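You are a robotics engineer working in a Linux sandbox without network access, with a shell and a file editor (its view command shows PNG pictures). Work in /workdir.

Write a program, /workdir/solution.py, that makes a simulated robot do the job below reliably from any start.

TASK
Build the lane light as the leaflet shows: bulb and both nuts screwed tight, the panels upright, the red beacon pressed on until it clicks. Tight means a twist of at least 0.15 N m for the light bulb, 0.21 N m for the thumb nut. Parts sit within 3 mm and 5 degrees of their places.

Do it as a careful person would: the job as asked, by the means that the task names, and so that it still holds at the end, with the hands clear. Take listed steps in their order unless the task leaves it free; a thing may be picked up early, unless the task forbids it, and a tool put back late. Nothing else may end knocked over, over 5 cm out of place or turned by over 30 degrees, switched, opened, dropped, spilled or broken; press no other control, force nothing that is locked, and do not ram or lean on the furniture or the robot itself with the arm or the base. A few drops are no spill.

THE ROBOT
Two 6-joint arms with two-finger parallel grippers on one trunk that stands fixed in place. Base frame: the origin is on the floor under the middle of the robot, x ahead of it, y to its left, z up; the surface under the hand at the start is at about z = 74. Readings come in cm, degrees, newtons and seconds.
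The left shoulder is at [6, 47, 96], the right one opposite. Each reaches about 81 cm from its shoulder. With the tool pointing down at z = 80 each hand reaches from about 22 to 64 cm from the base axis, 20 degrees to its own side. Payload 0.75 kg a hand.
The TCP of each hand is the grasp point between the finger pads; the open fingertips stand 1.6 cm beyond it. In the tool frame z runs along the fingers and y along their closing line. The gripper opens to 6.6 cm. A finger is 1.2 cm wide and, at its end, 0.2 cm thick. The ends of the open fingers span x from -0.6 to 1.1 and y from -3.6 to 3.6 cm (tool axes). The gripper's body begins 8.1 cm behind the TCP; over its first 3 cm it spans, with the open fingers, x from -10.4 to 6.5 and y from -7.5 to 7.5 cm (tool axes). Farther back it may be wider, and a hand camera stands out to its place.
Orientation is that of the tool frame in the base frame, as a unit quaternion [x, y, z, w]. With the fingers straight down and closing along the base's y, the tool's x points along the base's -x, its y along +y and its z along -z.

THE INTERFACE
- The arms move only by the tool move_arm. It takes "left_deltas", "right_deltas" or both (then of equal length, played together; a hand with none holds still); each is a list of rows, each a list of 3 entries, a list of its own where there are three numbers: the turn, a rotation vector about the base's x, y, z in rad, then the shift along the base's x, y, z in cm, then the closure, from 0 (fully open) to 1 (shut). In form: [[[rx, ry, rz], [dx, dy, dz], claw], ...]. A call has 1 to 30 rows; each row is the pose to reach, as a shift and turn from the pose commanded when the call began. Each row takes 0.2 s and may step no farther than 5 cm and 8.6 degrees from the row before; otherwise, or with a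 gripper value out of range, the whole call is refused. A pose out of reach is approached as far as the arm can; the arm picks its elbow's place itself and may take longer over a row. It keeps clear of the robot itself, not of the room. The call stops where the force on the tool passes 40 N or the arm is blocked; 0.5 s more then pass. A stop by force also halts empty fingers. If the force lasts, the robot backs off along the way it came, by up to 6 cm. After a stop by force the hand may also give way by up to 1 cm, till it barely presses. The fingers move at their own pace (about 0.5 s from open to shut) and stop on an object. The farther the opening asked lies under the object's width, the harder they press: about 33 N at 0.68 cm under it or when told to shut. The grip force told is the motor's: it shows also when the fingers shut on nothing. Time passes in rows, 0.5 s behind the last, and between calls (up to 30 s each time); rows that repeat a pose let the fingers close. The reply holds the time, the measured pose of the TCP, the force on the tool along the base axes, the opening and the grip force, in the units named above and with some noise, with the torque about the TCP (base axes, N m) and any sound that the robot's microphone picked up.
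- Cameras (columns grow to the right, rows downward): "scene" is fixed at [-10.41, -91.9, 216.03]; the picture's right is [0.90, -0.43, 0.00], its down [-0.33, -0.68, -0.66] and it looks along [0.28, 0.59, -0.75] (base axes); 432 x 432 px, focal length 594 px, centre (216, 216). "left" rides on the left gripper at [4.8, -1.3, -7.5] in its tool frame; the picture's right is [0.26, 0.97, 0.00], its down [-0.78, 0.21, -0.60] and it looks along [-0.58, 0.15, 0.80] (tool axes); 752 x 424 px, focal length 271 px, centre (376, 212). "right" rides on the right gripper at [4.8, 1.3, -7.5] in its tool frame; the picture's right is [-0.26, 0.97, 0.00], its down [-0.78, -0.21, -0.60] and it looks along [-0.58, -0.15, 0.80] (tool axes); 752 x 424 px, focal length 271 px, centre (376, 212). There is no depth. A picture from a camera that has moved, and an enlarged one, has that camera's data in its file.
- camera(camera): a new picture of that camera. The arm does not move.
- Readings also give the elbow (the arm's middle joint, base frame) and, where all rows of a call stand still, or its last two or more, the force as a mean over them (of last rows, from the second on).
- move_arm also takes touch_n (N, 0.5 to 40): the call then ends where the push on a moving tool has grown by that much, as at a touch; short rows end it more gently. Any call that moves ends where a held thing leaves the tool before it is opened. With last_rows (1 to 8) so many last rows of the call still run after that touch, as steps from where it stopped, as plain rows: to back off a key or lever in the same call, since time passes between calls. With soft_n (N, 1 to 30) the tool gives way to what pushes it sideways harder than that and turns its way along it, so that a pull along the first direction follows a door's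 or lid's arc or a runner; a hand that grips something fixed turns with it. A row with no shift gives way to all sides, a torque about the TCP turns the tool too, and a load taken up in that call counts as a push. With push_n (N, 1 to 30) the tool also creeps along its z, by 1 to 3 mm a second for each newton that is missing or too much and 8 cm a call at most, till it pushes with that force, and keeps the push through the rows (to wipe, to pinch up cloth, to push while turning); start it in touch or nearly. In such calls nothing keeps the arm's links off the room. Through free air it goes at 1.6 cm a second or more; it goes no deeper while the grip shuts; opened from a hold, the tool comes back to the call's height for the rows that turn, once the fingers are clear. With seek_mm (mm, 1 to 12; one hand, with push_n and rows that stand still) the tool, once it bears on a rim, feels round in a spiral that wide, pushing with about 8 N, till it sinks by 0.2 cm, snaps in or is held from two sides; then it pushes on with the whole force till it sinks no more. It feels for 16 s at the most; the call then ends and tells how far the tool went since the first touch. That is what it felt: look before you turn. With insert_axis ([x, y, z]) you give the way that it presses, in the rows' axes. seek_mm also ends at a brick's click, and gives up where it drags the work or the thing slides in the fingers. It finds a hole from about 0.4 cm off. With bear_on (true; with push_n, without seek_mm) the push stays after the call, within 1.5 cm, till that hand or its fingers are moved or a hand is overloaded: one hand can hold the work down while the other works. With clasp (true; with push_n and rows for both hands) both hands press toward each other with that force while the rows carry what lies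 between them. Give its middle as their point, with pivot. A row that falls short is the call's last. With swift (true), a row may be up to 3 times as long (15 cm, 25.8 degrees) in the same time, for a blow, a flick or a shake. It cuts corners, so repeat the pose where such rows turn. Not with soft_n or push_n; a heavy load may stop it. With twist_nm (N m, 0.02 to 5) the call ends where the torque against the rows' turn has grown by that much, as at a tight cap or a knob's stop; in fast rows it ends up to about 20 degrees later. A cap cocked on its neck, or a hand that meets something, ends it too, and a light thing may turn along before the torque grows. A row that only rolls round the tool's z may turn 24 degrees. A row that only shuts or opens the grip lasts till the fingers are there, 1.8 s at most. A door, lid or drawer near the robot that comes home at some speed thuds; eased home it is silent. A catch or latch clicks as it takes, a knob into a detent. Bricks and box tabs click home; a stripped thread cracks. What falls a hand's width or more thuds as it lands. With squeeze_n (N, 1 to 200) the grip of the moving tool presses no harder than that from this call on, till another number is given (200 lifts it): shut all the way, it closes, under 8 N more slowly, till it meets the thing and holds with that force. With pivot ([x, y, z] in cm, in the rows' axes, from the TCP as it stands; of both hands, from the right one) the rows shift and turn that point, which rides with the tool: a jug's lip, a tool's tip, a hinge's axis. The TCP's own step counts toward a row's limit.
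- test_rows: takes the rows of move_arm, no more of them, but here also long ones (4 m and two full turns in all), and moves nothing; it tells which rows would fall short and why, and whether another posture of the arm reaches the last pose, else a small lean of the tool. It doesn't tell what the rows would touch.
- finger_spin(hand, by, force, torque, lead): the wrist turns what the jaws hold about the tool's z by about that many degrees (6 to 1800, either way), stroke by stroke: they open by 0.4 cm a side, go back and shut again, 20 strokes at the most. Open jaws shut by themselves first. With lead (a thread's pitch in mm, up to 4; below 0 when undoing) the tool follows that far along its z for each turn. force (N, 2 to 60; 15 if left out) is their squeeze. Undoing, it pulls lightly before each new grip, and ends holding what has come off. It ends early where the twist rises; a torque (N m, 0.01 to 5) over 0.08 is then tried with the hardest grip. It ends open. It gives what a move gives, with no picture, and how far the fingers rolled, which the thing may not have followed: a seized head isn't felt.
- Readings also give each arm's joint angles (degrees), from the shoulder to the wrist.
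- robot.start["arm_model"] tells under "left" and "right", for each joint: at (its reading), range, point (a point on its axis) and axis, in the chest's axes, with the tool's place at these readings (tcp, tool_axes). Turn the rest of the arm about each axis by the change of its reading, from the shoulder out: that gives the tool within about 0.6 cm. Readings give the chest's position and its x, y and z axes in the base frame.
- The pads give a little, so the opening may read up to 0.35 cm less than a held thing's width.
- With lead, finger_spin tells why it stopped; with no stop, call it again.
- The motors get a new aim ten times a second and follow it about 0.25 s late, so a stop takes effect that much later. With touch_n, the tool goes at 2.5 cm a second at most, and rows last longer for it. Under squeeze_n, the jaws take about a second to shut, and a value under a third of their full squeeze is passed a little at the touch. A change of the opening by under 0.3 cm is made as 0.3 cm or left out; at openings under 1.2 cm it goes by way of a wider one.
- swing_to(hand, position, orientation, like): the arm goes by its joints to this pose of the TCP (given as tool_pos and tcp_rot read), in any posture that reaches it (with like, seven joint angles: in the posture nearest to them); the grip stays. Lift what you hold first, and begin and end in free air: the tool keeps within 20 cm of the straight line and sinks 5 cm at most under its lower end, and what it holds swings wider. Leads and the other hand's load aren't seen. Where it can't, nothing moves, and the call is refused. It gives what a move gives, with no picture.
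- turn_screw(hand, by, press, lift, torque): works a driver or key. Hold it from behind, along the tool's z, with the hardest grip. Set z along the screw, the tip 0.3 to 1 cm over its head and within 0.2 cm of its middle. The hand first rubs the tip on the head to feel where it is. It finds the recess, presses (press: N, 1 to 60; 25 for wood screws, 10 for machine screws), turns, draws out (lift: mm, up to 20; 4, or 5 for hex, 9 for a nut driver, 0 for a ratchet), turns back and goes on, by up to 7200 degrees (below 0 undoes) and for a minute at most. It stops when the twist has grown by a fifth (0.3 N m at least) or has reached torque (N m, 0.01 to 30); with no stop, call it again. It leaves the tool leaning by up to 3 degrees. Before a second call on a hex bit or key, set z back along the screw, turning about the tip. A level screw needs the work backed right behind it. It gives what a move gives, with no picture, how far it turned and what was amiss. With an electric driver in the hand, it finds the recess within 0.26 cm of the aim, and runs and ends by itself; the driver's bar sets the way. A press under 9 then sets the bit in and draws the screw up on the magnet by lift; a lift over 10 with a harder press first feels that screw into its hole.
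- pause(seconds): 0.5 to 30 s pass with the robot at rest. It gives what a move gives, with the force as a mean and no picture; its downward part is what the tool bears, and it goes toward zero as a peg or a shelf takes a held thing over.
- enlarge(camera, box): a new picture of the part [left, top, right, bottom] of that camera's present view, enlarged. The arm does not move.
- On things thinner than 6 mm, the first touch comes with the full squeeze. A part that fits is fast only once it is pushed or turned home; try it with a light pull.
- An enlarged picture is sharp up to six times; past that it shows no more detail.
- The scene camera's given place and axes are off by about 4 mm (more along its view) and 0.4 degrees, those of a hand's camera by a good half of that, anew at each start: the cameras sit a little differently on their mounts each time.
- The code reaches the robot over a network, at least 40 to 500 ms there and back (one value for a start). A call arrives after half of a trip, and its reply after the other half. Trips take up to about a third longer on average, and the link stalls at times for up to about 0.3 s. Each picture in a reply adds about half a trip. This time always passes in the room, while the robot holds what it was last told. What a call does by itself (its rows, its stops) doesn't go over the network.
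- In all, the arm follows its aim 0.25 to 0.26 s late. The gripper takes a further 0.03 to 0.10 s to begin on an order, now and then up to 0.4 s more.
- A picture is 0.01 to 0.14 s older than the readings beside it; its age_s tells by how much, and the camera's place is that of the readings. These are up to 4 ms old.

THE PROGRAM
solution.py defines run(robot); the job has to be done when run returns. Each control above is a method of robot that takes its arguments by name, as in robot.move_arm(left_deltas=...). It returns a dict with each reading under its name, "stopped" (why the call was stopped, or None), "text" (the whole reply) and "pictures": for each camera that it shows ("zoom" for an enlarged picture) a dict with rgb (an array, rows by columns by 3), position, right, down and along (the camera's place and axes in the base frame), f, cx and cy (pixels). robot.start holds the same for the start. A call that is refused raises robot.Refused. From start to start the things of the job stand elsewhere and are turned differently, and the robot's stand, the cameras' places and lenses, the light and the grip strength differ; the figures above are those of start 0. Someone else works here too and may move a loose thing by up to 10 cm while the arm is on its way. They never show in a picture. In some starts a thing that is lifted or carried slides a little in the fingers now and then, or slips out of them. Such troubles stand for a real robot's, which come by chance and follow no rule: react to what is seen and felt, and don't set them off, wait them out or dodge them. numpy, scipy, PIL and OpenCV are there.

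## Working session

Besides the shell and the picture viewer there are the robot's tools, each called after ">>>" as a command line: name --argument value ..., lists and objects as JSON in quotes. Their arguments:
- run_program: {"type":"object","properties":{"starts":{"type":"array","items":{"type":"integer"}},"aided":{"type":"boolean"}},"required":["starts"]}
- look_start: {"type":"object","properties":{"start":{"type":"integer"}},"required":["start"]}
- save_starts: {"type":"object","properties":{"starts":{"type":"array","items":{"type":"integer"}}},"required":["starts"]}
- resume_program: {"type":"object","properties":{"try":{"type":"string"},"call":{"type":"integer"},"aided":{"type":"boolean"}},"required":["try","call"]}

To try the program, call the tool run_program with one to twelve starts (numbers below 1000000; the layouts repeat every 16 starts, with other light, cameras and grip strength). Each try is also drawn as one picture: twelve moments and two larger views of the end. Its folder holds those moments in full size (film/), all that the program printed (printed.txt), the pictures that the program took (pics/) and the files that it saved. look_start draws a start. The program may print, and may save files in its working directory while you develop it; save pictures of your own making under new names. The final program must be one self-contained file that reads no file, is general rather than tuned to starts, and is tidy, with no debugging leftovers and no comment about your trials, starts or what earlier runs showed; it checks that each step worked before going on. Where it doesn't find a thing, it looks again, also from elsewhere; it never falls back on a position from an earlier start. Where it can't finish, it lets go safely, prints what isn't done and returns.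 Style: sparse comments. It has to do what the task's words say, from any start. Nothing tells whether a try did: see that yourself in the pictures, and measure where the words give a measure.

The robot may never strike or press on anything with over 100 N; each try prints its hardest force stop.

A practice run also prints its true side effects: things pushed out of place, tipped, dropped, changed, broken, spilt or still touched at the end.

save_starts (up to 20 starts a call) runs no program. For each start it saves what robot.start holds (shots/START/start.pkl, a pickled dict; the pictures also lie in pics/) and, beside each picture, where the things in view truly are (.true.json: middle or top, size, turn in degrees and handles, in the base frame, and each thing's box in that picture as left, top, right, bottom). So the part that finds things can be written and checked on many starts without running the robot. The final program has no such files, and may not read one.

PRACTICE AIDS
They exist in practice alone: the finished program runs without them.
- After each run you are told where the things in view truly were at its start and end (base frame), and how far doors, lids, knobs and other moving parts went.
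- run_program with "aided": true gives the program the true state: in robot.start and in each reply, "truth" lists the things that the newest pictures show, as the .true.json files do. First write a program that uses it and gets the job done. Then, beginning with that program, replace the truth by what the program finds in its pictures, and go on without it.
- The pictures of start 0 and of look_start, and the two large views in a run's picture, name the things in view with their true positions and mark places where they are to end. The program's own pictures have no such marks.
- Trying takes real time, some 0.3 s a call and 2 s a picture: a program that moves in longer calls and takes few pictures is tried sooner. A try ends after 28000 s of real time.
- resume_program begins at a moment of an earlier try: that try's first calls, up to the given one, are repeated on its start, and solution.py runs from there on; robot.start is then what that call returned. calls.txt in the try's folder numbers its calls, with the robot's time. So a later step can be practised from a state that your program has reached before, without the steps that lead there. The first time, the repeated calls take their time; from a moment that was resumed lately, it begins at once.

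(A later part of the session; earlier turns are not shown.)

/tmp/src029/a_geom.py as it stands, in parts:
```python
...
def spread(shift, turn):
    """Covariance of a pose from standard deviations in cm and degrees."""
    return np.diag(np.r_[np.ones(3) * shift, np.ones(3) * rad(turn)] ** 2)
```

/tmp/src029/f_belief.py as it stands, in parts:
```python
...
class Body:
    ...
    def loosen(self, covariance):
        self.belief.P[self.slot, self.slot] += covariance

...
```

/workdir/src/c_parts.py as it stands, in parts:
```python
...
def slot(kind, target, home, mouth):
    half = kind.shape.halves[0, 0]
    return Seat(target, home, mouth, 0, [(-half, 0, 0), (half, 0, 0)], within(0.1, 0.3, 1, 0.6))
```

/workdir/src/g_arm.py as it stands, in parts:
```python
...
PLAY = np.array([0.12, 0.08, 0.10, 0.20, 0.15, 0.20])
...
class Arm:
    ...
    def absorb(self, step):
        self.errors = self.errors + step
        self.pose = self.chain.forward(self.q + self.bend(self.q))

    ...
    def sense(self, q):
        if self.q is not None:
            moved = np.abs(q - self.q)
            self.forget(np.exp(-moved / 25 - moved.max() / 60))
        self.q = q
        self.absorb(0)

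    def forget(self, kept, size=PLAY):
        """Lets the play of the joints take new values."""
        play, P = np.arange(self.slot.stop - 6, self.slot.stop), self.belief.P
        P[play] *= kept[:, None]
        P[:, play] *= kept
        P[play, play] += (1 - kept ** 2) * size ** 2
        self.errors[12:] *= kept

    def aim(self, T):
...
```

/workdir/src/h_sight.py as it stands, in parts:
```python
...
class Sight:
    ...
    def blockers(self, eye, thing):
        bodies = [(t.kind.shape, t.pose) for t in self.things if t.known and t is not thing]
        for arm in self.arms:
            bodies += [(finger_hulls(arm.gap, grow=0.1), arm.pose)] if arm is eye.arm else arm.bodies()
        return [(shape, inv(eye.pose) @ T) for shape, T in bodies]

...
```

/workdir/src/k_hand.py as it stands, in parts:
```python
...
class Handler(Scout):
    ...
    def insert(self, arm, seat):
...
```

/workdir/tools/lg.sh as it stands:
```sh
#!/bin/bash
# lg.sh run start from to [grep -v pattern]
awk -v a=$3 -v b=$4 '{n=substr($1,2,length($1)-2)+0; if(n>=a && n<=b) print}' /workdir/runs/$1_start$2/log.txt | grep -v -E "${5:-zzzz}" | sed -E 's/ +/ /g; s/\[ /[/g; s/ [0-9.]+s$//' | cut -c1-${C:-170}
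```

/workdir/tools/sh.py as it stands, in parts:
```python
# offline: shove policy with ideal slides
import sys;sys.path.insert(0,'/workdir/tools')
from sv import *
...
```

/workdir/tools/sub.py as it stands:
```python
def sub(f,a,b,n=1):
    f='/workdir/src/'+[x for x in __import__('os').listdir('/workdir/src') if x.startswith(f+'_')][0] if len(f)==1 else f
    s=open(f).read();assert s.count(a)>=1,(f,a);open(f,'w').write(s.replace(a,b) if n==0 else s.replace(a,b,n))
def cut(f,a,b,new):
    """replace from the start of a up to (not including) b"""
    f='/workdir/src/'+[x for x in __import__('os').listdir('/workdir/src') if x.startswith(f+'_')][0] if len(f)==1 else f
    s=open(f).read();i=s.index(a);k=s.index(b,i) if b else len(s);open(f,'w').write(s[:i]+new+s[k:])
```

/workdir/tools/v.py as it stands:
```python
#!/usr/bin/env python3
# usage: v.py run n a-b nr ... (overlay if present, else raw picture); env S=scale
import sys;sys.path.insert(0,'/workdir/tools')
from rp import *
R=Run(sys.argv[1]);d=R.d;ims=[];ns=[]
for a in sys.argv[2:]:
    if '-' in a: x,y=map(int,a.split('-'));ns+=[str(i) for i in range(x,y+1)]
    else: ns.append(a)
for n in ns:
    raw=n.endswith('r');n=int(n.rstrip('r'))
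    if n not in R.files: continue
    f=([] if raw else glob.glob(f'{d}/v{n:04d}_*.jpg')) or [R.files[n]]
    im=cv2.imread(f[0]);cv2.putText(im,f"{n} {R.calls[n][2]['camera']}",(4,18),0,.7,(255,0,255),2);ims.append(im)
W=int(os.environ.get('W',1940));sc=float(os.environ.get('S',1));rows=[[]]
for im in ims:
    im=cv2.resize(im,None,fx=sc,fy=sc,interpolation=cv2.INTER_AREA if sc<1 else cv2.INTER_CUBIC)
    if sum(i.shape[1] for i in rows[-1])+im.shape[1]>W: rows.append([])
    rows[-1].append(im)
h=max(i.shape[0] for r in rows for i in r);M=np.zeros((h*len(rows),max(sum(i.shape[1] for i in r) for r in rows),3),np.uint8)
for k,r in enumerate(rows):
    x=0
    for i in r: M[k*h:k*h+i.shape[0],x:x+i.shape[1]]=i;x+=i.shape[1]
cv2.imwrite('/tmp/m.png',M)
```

```bash
cd /workdir && cat tools/dev.py; C=170 tools/lg.sh 035 14 100 260 "edge" | head -120
```

```text
# ---- development only: tracing, overlays, checkpoints
import pickle, time, os, sys
np.set_printoptions(precision=2, suppress=True, linewidth=200)
class Tap:
    def __init__(s, robot):
        s._r = robot; s.start = robot.start; s.Refused = robot.Refused; s.n = 0; s.log = []; s.time = 0; s.truth = {}
    def __getattr__(s, name):
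        if name.startswith('_'): raise AttributeError(name)
        def call(**k):
            r = getattr(s._r, name)(**k); s.n += 1; s.time = r.get('time', s.time)
            s.log.append((s.n, name, k, {a: b for a, b in r.items() if a != 'pictures'}))
            t = r.get('text', '')
            extra = [l for l in t.split('\n') if l and not l.startswith(('left', 'right', 'time', 'chest', 'stop'))]
            if name not in ('camera', 'enlarge') and (r.get('stopped') or extra): LOG('   !!', (r.get('stopped') or '').split(';')[0].replace('stopped in ',''), extra)
            return r
        return call
TAP = None; LINES = []
def LOG(*a):
    LINES.append(f'[{TAP.n if TAP else 0}] ' + ' '.join(f'{x:.2f}' if isinstance(x, float) else str(x) for x in a))
def SAY(*a):
    LOG(*a); print(LINES[-1])
def six(d): return np.r_[d[:3], deg(d[3:])]
def overlay(pic, shape, T, others, im=None):
    if im is None: im = np.clip(pic.rgb * 1.25, 0, 255).astype(np.uint8).copy()
    e = Edges(pic, shape, T, others)
    if len(e.points) > 3:
        e.search(T, 3); r, w, _ = e.misfit(T, 1)
        for uv, a, b in zip(e.uv, r, w):
            cv2.circle(im, tuple(((uv - .5) * 16).astype(int).tolist()), 16, (0, 255, 0) if abs(a) < 1.3 and b > .02 else (255, 0, 0), -1, cv2.LINE_AA, 4)
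    return im
_shoot, _match, _measure, _find = Sight.shoot, Sight.match, Sight.measure, Sight.find
def shoot(self, eye, *a, **k):
    p = _shoot(self, eye, *a, **k)
    if p is not None: p.n = TAP.n; p.im = None; p.name = eye.name
    return p
def state(self):
    return dict(P=self.belief.P.astype(np.float32), arms=[(a.q, a.errors, a.gap, a.eye.T, a.eye.gains) for a in self.arms], scene=(self.scene.T, self.scene.gains),
                things=[(t.known, t.fitted, None if t.parent is None else self.belief.members.index(t.parent), t.T) for t in self.things])
STATES = {}
def measure(self, eye, picture, thing):
    if picture is None: return _measure(self, eye, picture, thing)
    STATES.setdefault(picture.n, state(self))
    before = relative(eye, thing)[0]; t = time.process_time()
    f = _measure(self, eye, picture, thing)
    LOG('    see', eye.name, thing.kind.name, 'ok' if f.good else 'NO', f'{f.count}/{f.shown}', six(twice(eye.pose[:3, :3]) @ between(before, f.T)), f'{time.process_time() - t:.1f}s')
    picture.im = overlay(picture, thing.kind.shape, f.T, self.blockers(eye, thing), picture.im)
    cv2.imwrite(f'v{picture.n:04d}_{eye.name}.jpg', picture.im[..., ::-1], [1, 85])
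    return f
def find(self, eye, picture, thing, *a, **k):
    STATES.setdefault(picture.n, state(self)); t = time.process_time(); n = TAP.n
    ok = _find(self, eye, picture, thing, *a, **k)
    LOG('  find', eye.name, thing.kind.name, ok, f'{TAP.n - n} pics {time.process_time() - t:.1f}s', thing.pose[:3, 3] if ok else '', yaw_of(thing.pose) if ok else '')
    return ok
Sight.shoot, Sight.measure, Sight.find = shoot, measure, find
def CHECK(j, name, **extra):
    st = state(j); st['P'] = j.belief.P
    st['more'] = [(a.command, a.claw, a.eye.mount, None if a.held is None else j.things.index(a.held), a in j.parked) for a in j.arms]
    st['bench'] = j.bench; st['extra'] = extra
    st['attrs'] = {k: v for k, v in vars(j).items() if k.startswith('m_')}
    start = {k: v for k, v in TAP.start.items() if k != 'pictures'}
    start['pictures'] = TAP.start['pictures']; st['start'] = start; st['n'] = TAP.n
    pickle.dump(st, open(f'ck_{name}.pkl', 'wb')); SAY('CHECK', name, f't={TAP.time:.0f}')
def RESUME(robot, path):
    st = pickle.load(open('/workdir/runs/' + path, 'rb')); now = robot.start
    robot.start = st['start']; robot.n = st['n']; j = Job(robot); j.belief.P = st['P']; j.bench = st['bench']
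    for a, (q, e, gap, T, g), (sl, cl, rd, held, parked) in zip(j.arms, st['arms'], st['more']):
        a.q, a.errors, a.gap, a.eye.T, a.eye.gains, a.command, a.claw, a.eye.mount = q, e, gap, T, g, sl, cl, rd; a.absorb(0)
        if np.abs(sl - q).max() > 9: a.command = a.holding(q) + sl
        a.held = None if held is None else j.things[held]
        if parked: j.parked.add(a)
    j.scene.T, j.scene.gains = st['scene']
    for t, (k, f, p, T) in zip(j.things, st['things']): t.known, t.fitted, t.parent, t.T = k, f, None if p is None else j.belief.members[p], T
    vars(j).update(st['attrs'])
    return j, st['extra']
_straight, _settle, _grip, _send = Arm.straight, Arm.settle, Arm.grip, Arm.send
def straight(self, goal, *a, **k):
    r = _straight(self, goal, *a, **k); LOG('  straight', self.name, six(between(goal, self.pose)), 'F', self.force); return r
def settle(self, goal, point, *a, **k):
    n = TAP.n; e = lambda: six(between(goal @ pose(point), self.pose @ pose(point))); b = e()
    r = _settle(self, goal, point, *a, **k); LOG('  settle', self.name, r, TAP.n - n, b, '->', e()); return r
def grip(self, *a, **k):
    _grip(self, *a, **k); LOG('  grip', self.name, a, 'gap', self.gap, TAP.log[-1][3][self.name + '_grip_force'])
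Arm.straight, Arm.settle, Arm.grip = straight, settle, grip
def SHOT(j, eye, points=None, pad=2.):
    return j.shoot(eye, points, pad)
def SHOW(c): return ' + '.join('NONE' if k.arm is None else f"{k.arm.name[0]}{deg(np.arccos(-k.grasp[2,2])):.0f}({k.cost:.1f})"+(f">{k.seat.at()[:2,3].round()}" if k is not c[-1] and k.seat else '') for k in c)
def WRAP(cls,name,show=lambda s,a,r:r):
    f=getattr(cls,name)
    def g(self,*a,**k):
        r=f(self,*a,**k);LOG(' ',name,show(self,a,r));return r
    setattr(cls,name,g)
WRAP(Handler,'watch',lambda s,a,r:f'{r:.2f} {six(between(a[1].at(),a[0].held.pose))[:3]} lean {deg(a[0].held.pose[:2,2])}')
WRAP(Handler,'sink',lambda s,a,r:f'to {a[2]:.2f} got {r:.2f} F {a[0].force}')
WRAP(Handler,'pick',lambda s,a,r:f'{a[0].kind.name} in hand {six(between(inv(a[1].grasp),a[0].T))}')
WRAP(Scout,'travel',lambda s,a,r:f'{a[0].name} {a[0].pose[:3,3]} miss {six(between(a[1],a[0].pose))}')
WRAP(Arm,'edge',lambda s,a,r:six(between(a[0]@pose(a[1]),s.pose@pose(a[1]))))
WRAP(Arm,'shake',lambda s,a,r:a)
WRAP(Handler,'height',lambda s,a,r:f'{r:.2f} {REL(s,a[1])}')
WRAP(Planner,'plan',lambda s,a,r:f'{a[0].kind.name} {a[1].at()[:2,3]} rest {a[1].rest} {SHOW(r[0])} {len(r[1])}')
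WRAP(Handler,'arc',lambda s,a,r:f'{r[0].name} tilt {lean_of(r[1]@pose(R=DOWN)):.0f} {r[2:]}')
WRAP(Handler,'check',lambda s,a,r:f'{a[1].kind.name} {REL(s,a[1],a[2].target)}')
def send(self,commands,**k):
    r=_send(self,commands,**k)
    if 'twist_nm' in k or self.claw==1 and not self.held and len(commands)<5 or len(commands)==2 and self.held: LOG('   send',self.name,len(commands),'F',self.force,'T',self.torque,'gap',self.gap,self.pose[:3,3],deg(self.pose[:2,2]))
    return r
Arm.send=send
_print=print
def print(*a):
    if not str(a[0]).startswith('['): LOG('PRINT',*a);a=(f'[{TAP.n}]',)+tuple(str(x)[:110] for x in a)
    _print(*a)
_fit_next=Job.fit_next
def fit_next(self,kind,thread):
    LOG('STEP',kind.name,f't={TAP.time:.0f}')
    try: _fit_next(self,kind,thread)
    finally: open('log.txt', 'w').write('\n'.join(LINES) + '\n')
Job.fit_next=fit_next
def traced(body):
    def run(robot):
        global TAP
        TAP = Tap(robot); t = time.time()
        try: body(TAP)
        except Exception:
            import traceback; SAY(traceback.format_exc()[-900:])
        finally:
            LOG('end: sim', TAP.time, 'real', time.time() - t, 'cpu', time.process_time())
            open('log.txt', 'w').write('\n'.join(LINES) + '\n')
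            pickle.dump((TAP.log, STATES, {k: v for k, v in robot.start.items()}), open('log.pkl', 'wb'))
    return run
def REL(j,t,target=None):
    T=inv((target or j.lamp).pose)@t.pose
    return np.r_[T[:3,3],deg(T[:2,2])]
def TXT(r): return [l for l in r["text"].split("\n") if l and not l.startswith(("left","right","time","chest","stopped"))]
WRAP(Rescuer,'salvage',lambda s,a,r:'none' if not r.arm else f"{r.arm.name} {r.cost:.1f} at {r.grasp[:3,3]} z {r.grasp[:3,2]} way {r.way}")
def TRUE(t):
    c=apply(t.pose,t.kind.shape.middle)
    tr=[x for l in TAP.log[-2:] for x in l[3].get('truth') or () if t.kind.name in x['name']]
    tr=min(tr,key=lambda x:norm(x['centre']-c)) if tr else None
    return f"{t.kind.name} {c} lean {lean_of(t.pose):.0f}"+(f" TRUE {tr['centre']} tilt {tr['tilt']}" if tr else '')
WRAP(Job,'relocate',lambda s,a,r:'FOUND '+TRUE(a[0]))
WRAP(Rescuer,'examine',lambda s,a,r:f'{TRUE(a[0].held)} grip at {inv(a[0].held.T)[:3,3]} z {a[0].held.T[2,:3]}')
WRAP(Rescuer,'pass_over',lambda s,a,r:f'{TRUE(a[0])} by {a[0].parent.name} at {inv(a[0].T)[:3,3]} z {a[0].T[2,:3]}')
WRAP(Rescuer,'regrip')
WRAP(Job,'put_aside')
WRAP(Rescuer,'shove',lambda s,a,r:TRUE(a[0]))
[100] travel left [41.34 4.84 103.34] miss [-0. -0.06 -0.04 -0.05 -0.17 -0.07]
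[101] travel right [43.65 -11.1 105.43] miss [-0.03 -0.01 -0.15 -0.01 0.22 -0.12]
[102] see right side panel NO 0/49 [0. 0. 0. 0. 0. 0.]
[102] PRINT setback: the side panel is not where it was
[103] straight left [0.02 -0.04 0.15 -0.45 -0.03 0.07] F [0.3 0.4 -3.3]
[103] STEP side panel t=207
[104] travel right [23.12 -32.95 108.9 ] miss [0.07 0.03 0.16 0.28 0.1 -0.17]
[105] travel left [41.22 4.97 103.29] miss [-0.11 0.07 -0.08 0.63 0.07 0.21]
[106] travel right [43.7 -10.97 105.35] miss [0.04 0.01 0.01 -0.35 -0.27 0.15]
[107] see right side panel NO 0/49 [0. 0. 0. 0. 0. 0.]
[107] PRINT setback: the side panel is not where it was
[107] GAVE UP
[108] straight left [0.05 -0.02 0. -0.03 -0.25 0.14] F [0.7 -0.5 -2.4]
[108] put_aside False
[108] put_aside False
[109] travel left [31.51 39.85 107.13] miss [0.06 0. -0. -0.17 0.53 -0.25]
[110] travel right [23.22 -33.02 108.97] miss [0.17 -0.04 0.23 0.5 -0.19 -0.16]
[110] end: sim 229.50 real 227.78 cpu 31.61
```

```bash
cd /workdir && cat src/d_vision.py
```

```text
from c_parts import *


# ---------------------------------------------------------------- pictures

GAMMA = 2.2
BLEED = 0.28
HUES = {BLUE: 0, GREEN: 1, RED: 2, BRASS: 3, WOOD: 3, DARK: 4}


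def hues(rgb):
    """How blue, green, red, yellow and dark each white-balanced colour is."""
    r, g, b = np.moveaxis(rgb, -1, 0)
    return np.stack([(b - np.maximum(r, 0.8 * g)) / (b + r + 14), (g - np.maximum(r, 0.9 * b)) / (g + r + 14),
                     (r - np.maximum(g, b)) / (r + g + 14), (0.5 * (r + g) - b) / (0.5 * (r + g) + b + 14),
                     -0.6 * np.log(r + g + b + 30)], -1)


def painted(rgb, paint):
    blue, green, red, yellow, dark = np.moveaxis(hues(rgb), -1, 0)
    return {BLUE: blue > 0.2, GREEN: green > 0.1, RED: (red > 0.25) & (rgb[..., 1] < 1.5 * rgb[..., 2] + 10),
            BRASS: (yellow > 0.24) & (red < 0.2), WOOD: (yellow > 0.12) & (yellow < 0.4) & (red > 0.05) & (red < 0.25),
            WHITE: (np.ptp(rgb, axis=-1) < 0.25 * rgb.mean(-1)) & (rgb.mean(-1) > 60)}[paint]


def balance(rgb):
    """Channel gains that make the table a neutral grey."""
    pixels = rgb[::3, ::3].reshape(-1, 3).astype(float) + 1
    light = pixels.mean(1)
    plain = (np.ptp(pixels, axis=1) < 0.3 * light) & (light > 0.55 * np.percentile(light, 90))
    grey = np.median(pixels[plain] if plain.sum() > 50 else pixels, axis=0)
    return grey.mean() / grey


class Picture:
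    def __init__(self, data, gains):
        rgb = data["rgb"] * gains
        rgb *= 140 / (np.percentile(rgb[::3, ::3].max(2), 80) + 1)
        self.linear = cv2.GaussianBlur((rgb / 128).astype(np.float32) ** GAMMA, (0, 0), 0.7)
        self.f, self.centre = float(data["f"]), np.array([data["cx"], data["cy"]], float)
        self.size = np.array(self.linear.shape[1::-1])
        axes = np.array([data["right"], data["down"], data["along"]], float).T
        self.told = pose(data["position"], Rotation.from_matrix(axes).as_matrix())

    def shrunk(self, k):
        small, k = copy.copy(self), int(max(1, k))
        small.f, small.centre, small.size = self.f / k, self.centre / k, self.size // k
        small.linear = cv2.resize(self.linear[:small.size[1] * k, :small.size[0] * k], small.size.tolist(),
                                  interpolation=cv2.INTER_AREA)
        return small

    def pixel(self, P):
        return self.centre + self.f * P[..., :2] / np.maximum(P[..., 2:], 0.1)

    def ray(self, uv):
        xy = (np.asarray(uv, float) - self.centre) / self.f
        return unit(np.concatenate([xy, np.ones_like(xy[..., :1])], -1))

    def within(self, uv, margin=0):
        return ((uv > margin) & (uv < self.size - margin)).all(-1)

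    def colour(self, uv):
        grid = (uv - 0.5).astype(np.float32).reshape(len(uv), -1, 2)
        linear = cv2.remap(self.linear, grid, None, cv2.INTER_LINEAR, borderMode=cv2.BORDER_REPLICATE)
        return 128 * linear.reshape(uv.shape[:-1] + (3,)) ** (1 / GAMMA)

    @property
    def rgb(self):
        return 128 * self.linear ** (1 / GAMMA)


def cast(bodies, rays):
    """First hit of camera rays among (shape, pose in the camera) pairs: distance, paint, index."""
    depth, paint, owner = np.full(len(rays), 1e4), np.full(len(rays), NOTHING), np.full(len(rays), -1)
    for n, (shape, T) in enumerate(bodies):
        middle = apply(T, shape.middle)
        near = np.nonzero(middle @ middle - np.maximum(rays @ middle, 0) ** 2 < shape.radius ** 2)[0]
        if len(near):
            d, p = shape.cast(inv(T)[:3, 3], rays[near] @ T[:3, :3])
            first = d < depth[near]
            depth[near[first]], paint[near[first]], owner[near[first]] = d[first], p[first], n
    return depth, paint, owner


class Edges:
    """The edges of one part that a picture should show, with the paints on their two sides."""

    def __init__(self, picture, shape, T, others=(), spacing=5.0, clear=3.0):
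        self.picture = picture
        points, tangents = shape.outline(inv(T)[:3, 3], spacing / picture.f)
        P = apply(T, points)
        uv = picture.pixel(P)
        along = picture.pixel(apply(T, points + 0.01 * tangents)) - uv
        keep = picture.within(uv, 4) & (P[:, 2] > 2) & (norm(along, axis=1) > 0.0012 * picture.f / norm(P, axis=1))
        points, P, uv, normal = points[keep], P[keep], uv[keep], unit(along[keep])[:, ::-1] * [1, -1]
        bodies = [(shape, T), *others]
        sides = np.array([-clear, -0.3, 0.3, clear])
        probes = picture.ray(uv + sides[:, None, None] * normal).reshape(-1, 3)
        depth, paint, owner = (a.reshape(4, -1) for a in cast(bodies, probes))
        far = norm(P, axis=1)
        own = ((owner[1:3] == 0) & (depth[1:3] < far + 1.5)).any(0)
        faint = (paint[1] == paint[2]) & (paint[0] == paint[3]) & (owner[1] != owner[2]) & (np.abs(depth[1] - depth[2]) > 1.5)
        in_front = np.isin(paint[1:3], (BRASS, RED)).any(0) & (depth > far + 2)
        keep = own & ((paint[1] != paint[2]) & (paint[0] != paint[3]) | faint) & ((paint != FINGER) | in_front).all(0)
        keep &= (cast(bodies, unit(P))[0] > far - 0.25) & ((owner[1:3] == 0) & (paint[1:3] != GLARE)).any(0)
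        self.points, self.normal, self.paints, self.faint = points[keep], normal[keep], paint[1:3, keep].T, faint[keep]
        self.wanted = np.zeros((len(self.points), 5))
        for paint, channel in HUES.items():
            self.wanted[:, channel] += 1.0 * (self.paints[:, 1] == paint) - (self.paints[:, 0] == paint)
        self.tinted = np.abs(self.wanted).sum(1) > 0

    def strength(self, uv, offsets):
        """How well the picture shows each edge (0 to 1) when it is moved by these pixel offsets."""
        at = uv[:, None] + offsets
        a, b = (self.picture.colour(at + s * self.normal[:, None]) for s in (-2.5, 2.5))
        tint = np.einsum("nok,nk->no", hues(b) - hues(a), self.wanted) / 0.35
        light = np.abs(np.log((b.sum(-1) + 30) / (a.sum(-1) + 30))) / 0.2
        return np.where(self.tinted[:, None], np.clip(tint, 0, 1), 0.6 * np.clip(light, 0, 1)) * self.picture.within(at)

    def search(self, T, reach):
        """The three likeliest places of each edge along its normal, and their weights."""
        self.uv = self.picture.pixel(apply(T, self.points))
        steps = np.arange(-int(reach) - 4, int(reach) + 5.0)
        profile = self.picture.colour(self.uv[:, None] + steps[:, None] * self.normal[:, None])
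        linear = (profile / 128) ** GAMMA
        slope = norm(linear[:, 2:] - linear[:, :-2], axis=2)
        left, mid, right = slope[:, 1:-3], slope[:, 2:-2], slope[:, 3:-1]
        tint = hues(profile)
        tint = np.einsum("nok,nk->no", tint[:, 6:] + tint[:, 5:-1] - tint[:, :-6] - tint[:, 1:-5], self.wanted) / 2
        light = norm(profile[:, 4:-2] - profile[:, 2:-4], axis=2) / (norm(profile[:, 3:-3], axis=2) + 25)
        score = np.where(self.tinted[:, None], np.clip((tint - 0.1) / 0.25, 0, 1) * np.clip(light / 0.06, 0, 1),
                         0.7 * np.clip((light - 0.022) / 0.06, 0, 1))
        score = score * (mid >= left) * (mid > right) * (1 + 0.05 * light)
        offset = steps[3:-3] + np.clip(0.5 * (left - right) / np.minimum(left + right - 2 * mid, -1e-6), -0.5, 0.5)
        offset -= BLEED * self.wanted[:, :4].sum(1, keepdims=True)
        best = np.argsort(-score, axis=1)[:, :3]
        self.found, self.score = np.take_along_axis(offset, best, 1), np.take_along_axis(score, best, 1)

    def misfit(self, T, scale):
        """Residuals in pixels, robust weights, and the Jacobian for a nudge of T."""
        P = apply(T, self.points)
        error = ((self.picture.pixel(P) - self.uv) * self.normal).sum(1)[:, None] - self.found
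        weight = self.score / (1 + (error / scale) ** 2) ** 2
        pick = np.arange(len(P)), weight.argmax(1)
        grad = np.c_[self.normal, -(self.normal * P[:, :2]).sum(1) / P[:, 2]] * self.picture.f / P[:, 2:]
        return error[pick], weight[pick], np.c_[grad, np.cross(P - T[:3, 3], grad)]


class Fit:
    def __init__(self, T, info=np.zeros((6, 6)), count=0, shown=0, surprise=0.0):
        self.T, self.info, self.count, self.shown, self.surprise = T, info, count, shown, surprise
        self.share, self.merit = count / max(shown, 1), count - 0.5 * shown - 0.3 * surprise
        self.good = self.share > 0.6 and count >= 14 and surprise < 40


def fit(picture, shape, T, mean, prior, others, reaches):
    """Pose of a part in the camera, starting from T; `prior` is the information matrix about `mean`."""
    for reach in reaches:
        edges = Edges(picture, shape, T, others, spacing=7.0 if reach > 5 else 5.0)
        if len(edges.points) < 5:
            return Fit(T)
        edges.search(T, reach)
        for shrink in (0.7, 0.55, 0.45, 0.4, 0.4):
            error, weight, J = edges.misfit(T, reach * shrink)
            weight = weight / (0.6 * reach) ** 2
            info = (J.T * weight) @ J
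            T = nudged(T, -np.linalg.solve(info + prior, (J.T * weight) @ error + prior @ between(mean, T)))
    good, offset = (np.abs(error) < 1.3) & (weight > 0.01), between(mean, T)
    return Fit(T, info, int(good.sum()), int((good | ~edges.faint).sum()), offset @ prior @ offset)


def slide(picture, shape, T, others, reach, tries=3):
    """Scores and pixel offsets, of up to `reach`, at which the part's edges match best."""
    edges = Edges(picture, shape, T, others, spacing=8.0)
    if len(edges.points) < 6:
        return []
    grid = np.arange(-(reach // 2), reach // 2 + 1) * 2.0
    offsets = np.stack(np.meshgrid(grid, grid), -1).reshape(-1, 2)
    score, found = edges.strength(picture.pixel(apply(T, edges.points)), offsets).mean(0), []
    for _ in range(tries):
        if score.max() > 0:
            found.append((score.max(), offsets[score.argmax()]))
            score[norm(offsets - found[-1][1], axis=1) < 5] = -1
    return found


def locate(picture, shape, T, S, others):
    """The best fit of a part that is expected at T with covariance S, from several beginnings."""
    middle, prior = apply(T, shape.middle), np.linalg.inv(S)
    far = norm(middle)
    picture = picture.shrunk(picture.f / far / shape.detail)
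    across = np.eye(3) - np.outer(middle, middle) / far ** 2
    doubt = max(np.trace(across @ (L @ S @ L.T)[:3, :3]) for L in map(lever, shape.corners @ T[:3, :3].T)) ** 0.5
    reach, starts = 2.5 * doubt * picture.f / far, [T]
    if reach > 7:
        small = picture.shrunk(min(reach / 14, picture.f * shape.radius / far / 30))
        uv = small.pixel(middle)
        for _, offset in slide(small, shape, T, others, min(reach * small.f / picture.f, 50)):
            starts.append(turned(T, np.cross(small.ray(uv), small.ray(uv + offset)), np.zeros(3)))
        starts = [fit(small, shape, start, T, prior, others, (9, 5)).T for start in starts]
    best = max((fit(picture, shape, start, T, prior, others, (6, 4, 2.5)) for start in starts), key=lambda f: f.merit)
    rng = np.random.default_rng(0)
    for _ in range(10):
        if not 0.3 < best.share < 0.93:
            break
        jolt = np.linalg.cholesky(np.linalg.inv(prior / 2 + best.info / (5 * best.count))) @ rng.normal(size=6)
        best = max(best, fit(picture, shape, nudged(best.T, jolt), T, prior, others, (10, 6, 4, 2.5)), key=lambda f: f.merit)
    return best


def coated(picture, kind, T, others):
    """The share of a part's visible surface that has its paint; all of it where little is visible."""
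    shape = kind.shape
    rays = unit(apply(T, shape.middle) + shape.radius * np.random.default_rng(0).uniform(-1, 1, (1500, 3)))
    _, paint, owner = cast([(shape, T), *others], rays)
    uv = picture.pixel(rays[(owner == 0) & (paint == kind.paint)])
    uv, whole = uv[picture.within(uv)], (cast([(shape, T)], rays)[1] == kind.paint).sum()
    return painted(picture.colour(uv), kind.paint).mean() if len(uv) > 0.3 * whole else 1.0
```

```bash
cd /workdir && C=170 tools/lg.sh 035 14 55 92 "edge" | head -90; S=0.6 tools/v.py 035/14 75-82
```

```text
[55] see scene base ok 102/111 [0.01 0.02 -0.03 0.02 -0.02 0. ]
[57] travel left [39.79 37.37 101.98] miss [-0.06 -0.03 0.07 -0.24 0.06 0.37]
[58] grip left (6.6,) gap 6.57 0.10
[59] see left base ok 151/158 [-0.04 -0.02 0.03 -0.04 0.11 0.04]
[60] see left side panel ok 95/115 [0. 0.02 0. 0.06 -0.06 -0.15]
[60] see left side panel ok 79/88 [0.02 0.01 -0.03 -0.06 0.11 0.04]
[60] see left number panel ok 47/47 [0.01 -0.02 -0.02 0. 0.09 -0.14]
[60] see left number panel ok 28/28 [-0.02 -0.04 -0.02 -0.04 -0.04 -0.2 ]
[61] see scene side panel ok 90/90 [0.01 -0.02 0.03 -0.02 -0.12 0.07]
[61] see scene side panel ok 48/49 [-0.01 -0.02 0.03 0.01 -0.07 0. ]
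[61] see scene number panel ok 17/17 [-0.01 -0. 0. 0. 0.01 0.01]
[61] see scene number panel NO 0/0 [0. 0. 0. 0. 0. 0.]
[61] relocate FOUND side panel [38.03 33.5 75.65] lean 103 TRUE [37.3, 33.5, 75.6] tilt 104
[62] salvage left 12.0 at [-4.21 0.95 4.38] z [0.65 -0.72 0.26] way [-0.04 0.39 0.92]
[62] salvage left 12.0 at [-4.21 0.95 4.38] z [0.65 -0.72 0.26] way [-0.04 0.39 0.92]
[62] salvage left 12.0 at [-4.21 0.95 4.38] z [0.65 -0.72 0.26] way [-0.04 0.39 0.92]
[62] salvage left 12.0 at [-4.21 0.95 4.38] z [0.65 -0.72 0.26] way [-0.04 0.39 0.92]
[62] salvage left 12.0 at [-4.21 0.95 4.38] z [0.65 -0.72 0.26] way [-0.04 0.39 0.92]
[62] salvage left 12.0 at [-4.21 0.95 4.38] z [0.65 -0.72 0.26] way [-0.04 0.39 0.92]
[62] plan side panel [46.58 5.67] rest 2.5 l18(2.9) 0
[62] plan side panel [46.67 22.33] rest 2.5 l0(1.8) 0
[62] salvage left 12.0 at [-4.21 0.95 4.38] z [0.65 -0.72 0.26] way [-0.04 0.39 0.92]
[64] travel left [36.87 42.56 78.95] miss [-0.05 0.01 -0.01 0.17 -0.05 -0.23]
[65] see left side panel ok 114/128 [-0.01 -0.1 0.05 -0.42 -0.46 0.09]
[66] straight left [-0.02 0.09 -0.06 0.49 0.02 -0.06] F [1. 0.9 1.9]
[67] see left side panel ok 120/132 [-0.03 -0.04 -0.03 -0.13 -0.13 -0.01]
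[68] settle left None 1 [-0.06 0.58 0.19 0.61 0.14 -0.05] -> [0.07 -0.03 0.08 0.04 -0.03 -0.04]
[69] straight left [0.06 -0.01 0.03 -0. 0.05 0.21] F [0.7 0.7 1.4]
[70] see left side panel ok 123/136 [0.01 -0.01 0.01 0.02 0.05 0.01]
[71] straight left [-0.04 -0.01 -0.03 -0.14 0.09 0.02] F [-1.6 -1.1 2.3]
[72] settle left None 1 [-0.07 0.22 0.08 -0.14 0.09 0.02] -> [-0.02 0.03 -0.05 0.04 0.04 0.08]
[73] send left 3 F [-2.6 2. 9.4] T [-0.37 -0.32 -0.06] gap 1.61 [37.48 37.72 76.59] [7.96 -37.95]
[73] grip left (0,) gap 1.61 33.10
[74] straight left [0.01 -0.21 -0.13 -0.16 -0.34 -0.14] F [-0.5 -0.3 -2.8]
[75] see left side panel ok 30/32 [0.04 -0.51 -0.6 -0.68 3.77 -3.44]
[75] pick side panel in hand [0.22 -2.51 0.97 46.08 -0.63 -12.24]
[77] travel left [31.84 14.02 109.09] miss [-0.16 0.02 0.09 0.26 -0.16 0.1 ]
[78] see right side panel ok 90/90 [-0.16 0.08 -0.92 -0.13 -4.77 0.43]
[79] see scene side panel ok 126/127 [0.01 0.13 -0.09 -0.36 0.04 -0.32]
[79] examine side panel [31.67 14.05 104.05] lean 100 TRUE [31.0, 14.1, 104.1] tilt 99 grip at [-4.99 -0. 4.78] z [0.99 0. 0.17]
[80] travel left [41.37 4.95 103.34] miss [0.03 0.05 -0.04 -0.25 0.27 0.05]
[81] travel right [43.68 -10.85 105.48] miss [-0.09 0.11 -0.15 -0.13 0.13 -0.15]
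[82] see right side panel NO 0/50 [0. 0. 0. 0. 0. 0.]
[82] PRINT setback: the side panel is not where it was
[83] straight left [0.1 0.01 0.06 -0.51 -0.16 0.61] F [1.8 0. -2.8]
[83] STEP side panel t=155
[84] travel right [23.04 -32.95 108.85] miss [-0.02 0.03 0.11 -0.04 -0.22 0.19]
[85] travel left [41.3 4.91 103.27] miss [-0.03 0.02 -0.11 0.34 -0.06 -0.2 ]
[86] travel right [43.66 -11.14 105.36] miss [0.04 -0.11 -0.04 0.03 0.02 0.13]
[87] see right side panel NO 0/49 [0. 0. 0. 0. 0. 0.]
[87] PRINT setback: the side panel is not where it was
[88] straight left [0.08 -0.07 0.03 -0.24 -0.13 -0.06] F [0.6 -0.3 -2.8]
[88] STEP side panel t=168
[89] travel right [23.06 -32.94 108.73] miss [0. 0.04 -0.01 -0.02 0.17 0.05]
[90] travel left [41.27 4.87 103.39] miss [-0.07 -0.02 0.02 0.22 -0.02 -0.19]
[91] travel right [43.48 -11.08 105.59] miss [-0.11 -0.01 0.02 0.01 0.04 0.08]
[92] see right side panel NO 0/50 [0. 0. 0. 0. 0. 0.]
[92] PRINT setback: the side panel is not where it was
```

View /tmp/m.png

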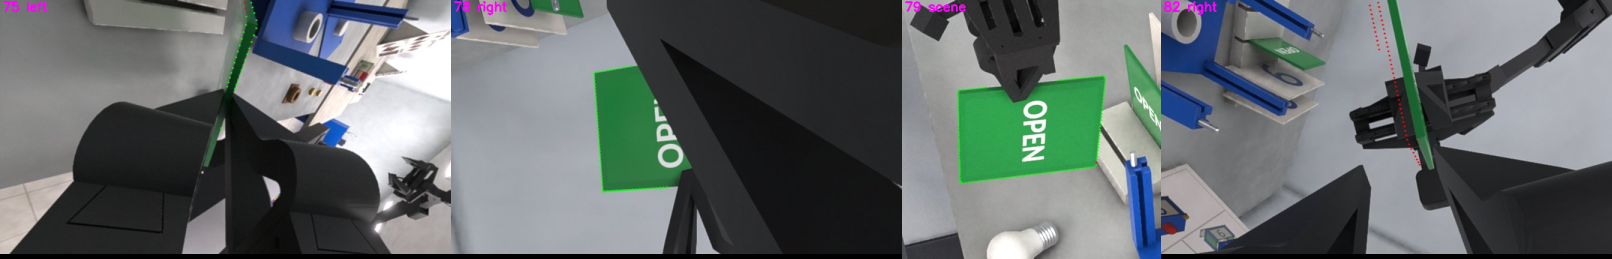

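```bash
cd /workdir && python3 - <<'E'
import sys; sys.path.insert(0,'/workdir/tools')
from sub import *
sub('l','''        for arm in self.arms:
            arm.forget(np.zeros(6), 4 * PLAY)
''','''        thing.loosen(spread(0.9, 2.5))
''')
sub('g','''            moved = np.abs(q - self.q)
            self.forget(np.exp(-moved / 25 - moved.max() / 60))
        self.q = q
        self.absorb(0)

    def forget(self, kept, size=PLAY):
        """Lets the play of the joints take new values."""
        play, P = np.arange(self.slot.stop - 6, self.slot.stop), self.belief.P
        P[play] *= kept[:, None]
        P[:, play] *= kept
        P[play, play] += (1 - kept ** 2) * size ** 2
        self.errors[12:] *= kept
''','''            self.forget(np.abs(q - self.q))
        self.q = q
        self.absorb(0)

    def forget(self, moved):
        """Lets the play of joints that have moved take new values."""
        kept = np.exp(-moved / 25 - moved.max() / 60)
        play, P = np.arange(self.slot.stop - 6, self.slot.stop), self.belief.P
        P[play] *= kept[:, None]
        P[:, play] *= kept
        P[play, play] += (1 - kept ** 2) * PLAY ** 2
        self.errors[12:] *= kept
''')
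E
C=150 tools/lg.sh 035 0 135 260 "edge|see|salvage" | head -90
```

```text
[135] straight left [0.02 0.02 -0.01 -0.03 0.11 0.09] F [0.9 0.1 1.8]
[136] straight left [0.03 0.08 0.01 -0.01 0.15 0.29] F [0.1 -0.3 2. ]
[137] straight left [0.03 0.04 0.07 0.11 0.13 0.09] F [0.6 0.4 0.9]
[138] straight left [0.02 0.07 -0.11 0.07 -0.16 0.16] F [1.3 0.3 0.7]
[138] sink to 2.50 got 2.19 F [1.3 0.3 0.7]
[139] send left 2 F [1.3 -0.2 -1.4] T [-0.04 -0.04 0. ] gap 0.30 [46.66 27.15 89.22] [-0.06 -0.25]
[140] grip left (2.6,) gap 2.59 0.00
[141] straight left [0. -0.11 0.13 -0.14 -0.3 -0.13] F [1.9 0. -2.6]
[144] check side panel [-0. 8.32 0.05 -0.23 -0.61]
[144] STEP side panel t=202
[146] travel right [22.94 -32.71 109.01] miss [0.14 0.03 0.07 -0.05 0.2 0.19]
[147] travel left [32.51 29.06 80.89] miss [0.02 0.03 0.08 -0.15 -0.03 0.04]
[149] send left 3 F [0.5 0.3 2.4] T [0.06 0.05 0.05] gap 0.00 [32.99 29.49 76.82] [9.1 6.83]
[149] straight left [-0.18 -0.03 -0.05 0.32 0.12 -0.18] F [0.5 0.3 2.4]
[149] settle left None 0 [-0.18 -0.02 -0.05 0.32 0.12 -0.18] -> [-0.18 -0.02 -0.05 0.32 0.12 -0.18]
[150] straight left [0.04 -0.07 -0.08 0.18 -0.03 -0.23] F [2.4 -1.3 -1.7]
[151] straight left [-0.09 0.08 -0.04 0.16 0.25 -0.16] F [-1.8 2.2 1.4]
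[152] straight left [0.02 0.04 -0.09 -0.05 0.1 -0.22] F [-1.1 -0.2 -4.4]
[154] travel left [29.65 36.14 104.33] miss [0.04 -0.02 0.01 0.14 0.09 0.16]
[155] grip left (6.6,) gap 6.59 0.10
[160] travel left [20.94 43.96 99.62] miss [0.05 0.02 0.01 0.16 0.14 -0.09]
[161] grip left (6.6,) gap 6.59 0.10
[164] shove side panel [27.48 36.86 75.25] lean 101 TRUE [26.9, 37.1, 75.2] tilt 101
[166] travel left [28.45 47.59 79.28] miss [-0.09 0.07 -0.14 -0.06 0.1 -0.2 ]
[168] straight left [0.08 0.15 -0.02 0.03 -0.14 0.15] F [0. 1.1 2. ]
[170] settle left None 1 [0.06 0.6 0.2 0.03 -0.14 0.15] -> [0.03 -0.05 -0.06 0.07 -0.08 -0.17]
[171] straight left [-0.07 1.84 0.85 0.15 -0.09 -0.16] F [0.5 1. 2.3]
[173] straight left [-0.09 2.25 1.05 0.15 -0.09 -0.16] F [1.6 1.5 2.1]
[179] settle left None 6 [-0.11 2.47 1.16 0.15 -0.09 -0.16] -> [-0.11 2.47 1.16 0.15 -0.09 -0.16]
[180] send left 3 F [0. 1.4 -0.1] T [-0.09 -0.01 -0.03] gap 0.00 [28.7 45.25 78.23] [0.98 -39.07]
[180] grip left (0,) gap 0.00 25.90
[181] grip left (2.6,) gap 2.59 0.10
[181] PRINT setback: the side panel was not gripped
[182] straight left [-0.17 -0.15 0.07 -0.41 0.54 -0.11] F [0.6 -0.3 -2.9]
[182] STEP side panel t=269
[184] travel left [28.53 47.58 79.43] miss [-0.01 0.06 0.02 -0.12 0.02 -0.01]
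[186] straight left [0.08 0. 0.01 0.06 0.06 0.04] F [1.7 1.6 2.7]
[188] settle left None 1 [0.06 0.45 0.23 0.06 0.06 0.04] -> [0.04 -0.01 0.07 0.06 0.07 0.05]
[189] straight left [-0.05 1.88 0.98 0.11 0.07 0.16] F [0.7 0.3 1.2]
[191] straight left [-0.08 2.28 1.18 0.11 0.07 0.16] F [0.7 0.8 1.6]
[197] settle left None 6 [-0.09 2.51 1.29 0.11 0.07 0.16] -> [-0.12 2.49 1.29 0.09 0.11 0.18]
[198] send left 3 F [0.5 0.2 2.6] T [-0.08 0. -0.07] gap 0.00 [28.67 45.28 78.31] [1.03 -39.07]
[198] grip left (0,) gap 0.00 25.80
[199] grip left (2.6,) gap 2.59 0.10
[199] PRINT setback: the side panel was not gripped
[200] straight left [-0.12 -0.18 0.03 -0.3 -0.06 -0.58] F [0.7 0.1 -3.3]
[200] STEP side panel t=288
[202] travel left [28.53 47.54 79.42] miss [-0.01 0.02 0. 0.24 0.15 -0.03]
[204] straight left [0.04 0.16 -0.04 -0.19 -0. 0.11] F [0.3 1.1 1.1]
[206] settle left None 1 [0.02 0.6 0.18 -0.19 -0. 0.11] -> [0.01 0.04 0.04 -0.17 0.05 0.2 ]
[207] straight left [-0.08 1.91 0.97 -0.2 0.05 0.29] F [0.5 0.4 1.4]
[209] straight left [-0.11 2.32 1.17 -0.2 0.05 0.29] F [1.4 0.2 1.7]
[215] settle left None 6 [-0.11 2.54 1.28 -0.2 0.05 0.29] -> [-0.11 2.54 1.28 -0.2 0.05 0.29]
[216] send left 3 F [2.4 0.7 -0.5] T [-0.09 0.03 -0.06] gap 0.00 [28.62 45.25 78.23] [1.08 -39.05]
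[216] grip left (0,) gap 0.00 25.70
[217] grip left (2.6,) gap 2.59 0.10
[217] PRINT setback: the side panel was not gripped
[218] straight left [-0.12 -0.17 0.03 -0.03 -0.03 -0.56] F [-0.5 -0.3 -3.4]
[218] STEP side panel t=308
[220] travel left [28.67 47.63 79.43] miss [0.13 0.11 0.02 0.57 0. 0.38]
[222] straight left [0.03 0.17 -0.12 0.24 -0.08 -0.08] F [1.1 0.6 1. ]
[224] settle left None 1 [0. 0.63 0.1 0.24 -0.08 -0.08] -> [-0.03 0.09 -0.06 0.22 0.04 0.11]
[225] straight left [-0.07 1.91 0.85 0.29 -0.03 0. ] F [1.3 0.9 0.7]
[227] straight left [-0.24 2.27 0.96 0.74 -0.98 -0.43] F [1. 0.6 1.4]
[233] settle left None 6 [-0.24 2.51 1.06 0.74 -0.98 -0.43] -> [-0.24 2.51 1.06 0.74 -0.98 -0.43]
[234] send left 3 F [-1.5 -0.3 1.6] T [0.09 -0.07 0.04] gap 0.00 [28.6 45.13 78.18] [0.83 -39.17]
[234] grip left (0,) gap 0.00 26.00
[235] grip left (2.6,) gap 2.59 0.00
[235] PRINT setback: the side panel was not gripped
[236] straight left [-0.18 -0.17 -0.02 -0.56 0.11 -0.46] F [-0.2 0.1 -2.3]
[236] STEP side panel t=327
[238] travel left [28.69 47.57 79.62] miss [0.03 0.1 0.2 0.19 0.01 0.11]
[240] straight left [-0.03 0.02 -0. 0.15 -0.16 -0.03] F [-0.1 0.3 2.7]
[242] settle left None 1 [-0.06 0.48 0.18 0.05 -0.28 0.39] -> [0.1 0.03 0.03 0. -0.24 0.46]
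[243] straight left [-0.02 -0.07 0.03 -0.35 0.02 -0.08] F [1.1 1.1 2.2]
[245] straight left [-0.08 0.16 0.03 -0.38 0.23 0.15] F [0.3 1.1 0.9]
[246] settle left None 1 [-0.09 0.38 0.14 -0.38 0.23 0.15] -> [-0.02 -0.06 -0.05 0.16 0.15 -0.4 ]
[247] send left 3 F [-0.3 2. 7.6] T [-0.73 -0.18 -0.16] gap 1.15 [28.86 42.49 77.28] [-1.01 -39.54]
[247] grip left (0,) gap 1.15 32.80
[248] straight left [-0.08 -0.1 -0.08 0.05 0.3 0.15] F [-0.4 -0.9 -3.6]
[249] pick side panel in hand [0.63 -2.52 0.58 41.72 0.4 -24.39]
[251] travel left [32.02 13.96 109.23] miss [0.02 -0.04 0.23 0.33 -0.19 0.33]
[253] examine side panel [34.55 14.02 103.4 ] lean 110 TRUE [34.0, 14.4, 103.3] tilt 110 grip at [4.56 0.04 1.06] z [-0.94 -0.01 0.35]
[255] travel left [41.84 -0.95 102.51] miss [0.1 -0.14 -0.06 -0.01 0.15 -0.13]
[257] travel right [42.88 -17.06 107.36] miss [0.22 -0.03 -0.04 -0.02 -0.18 -0.16]
[259] straight right [-0.09 0.07 0.02 0.05 0.02 0.13] F [-3.4 -1.3 -1.6]
```

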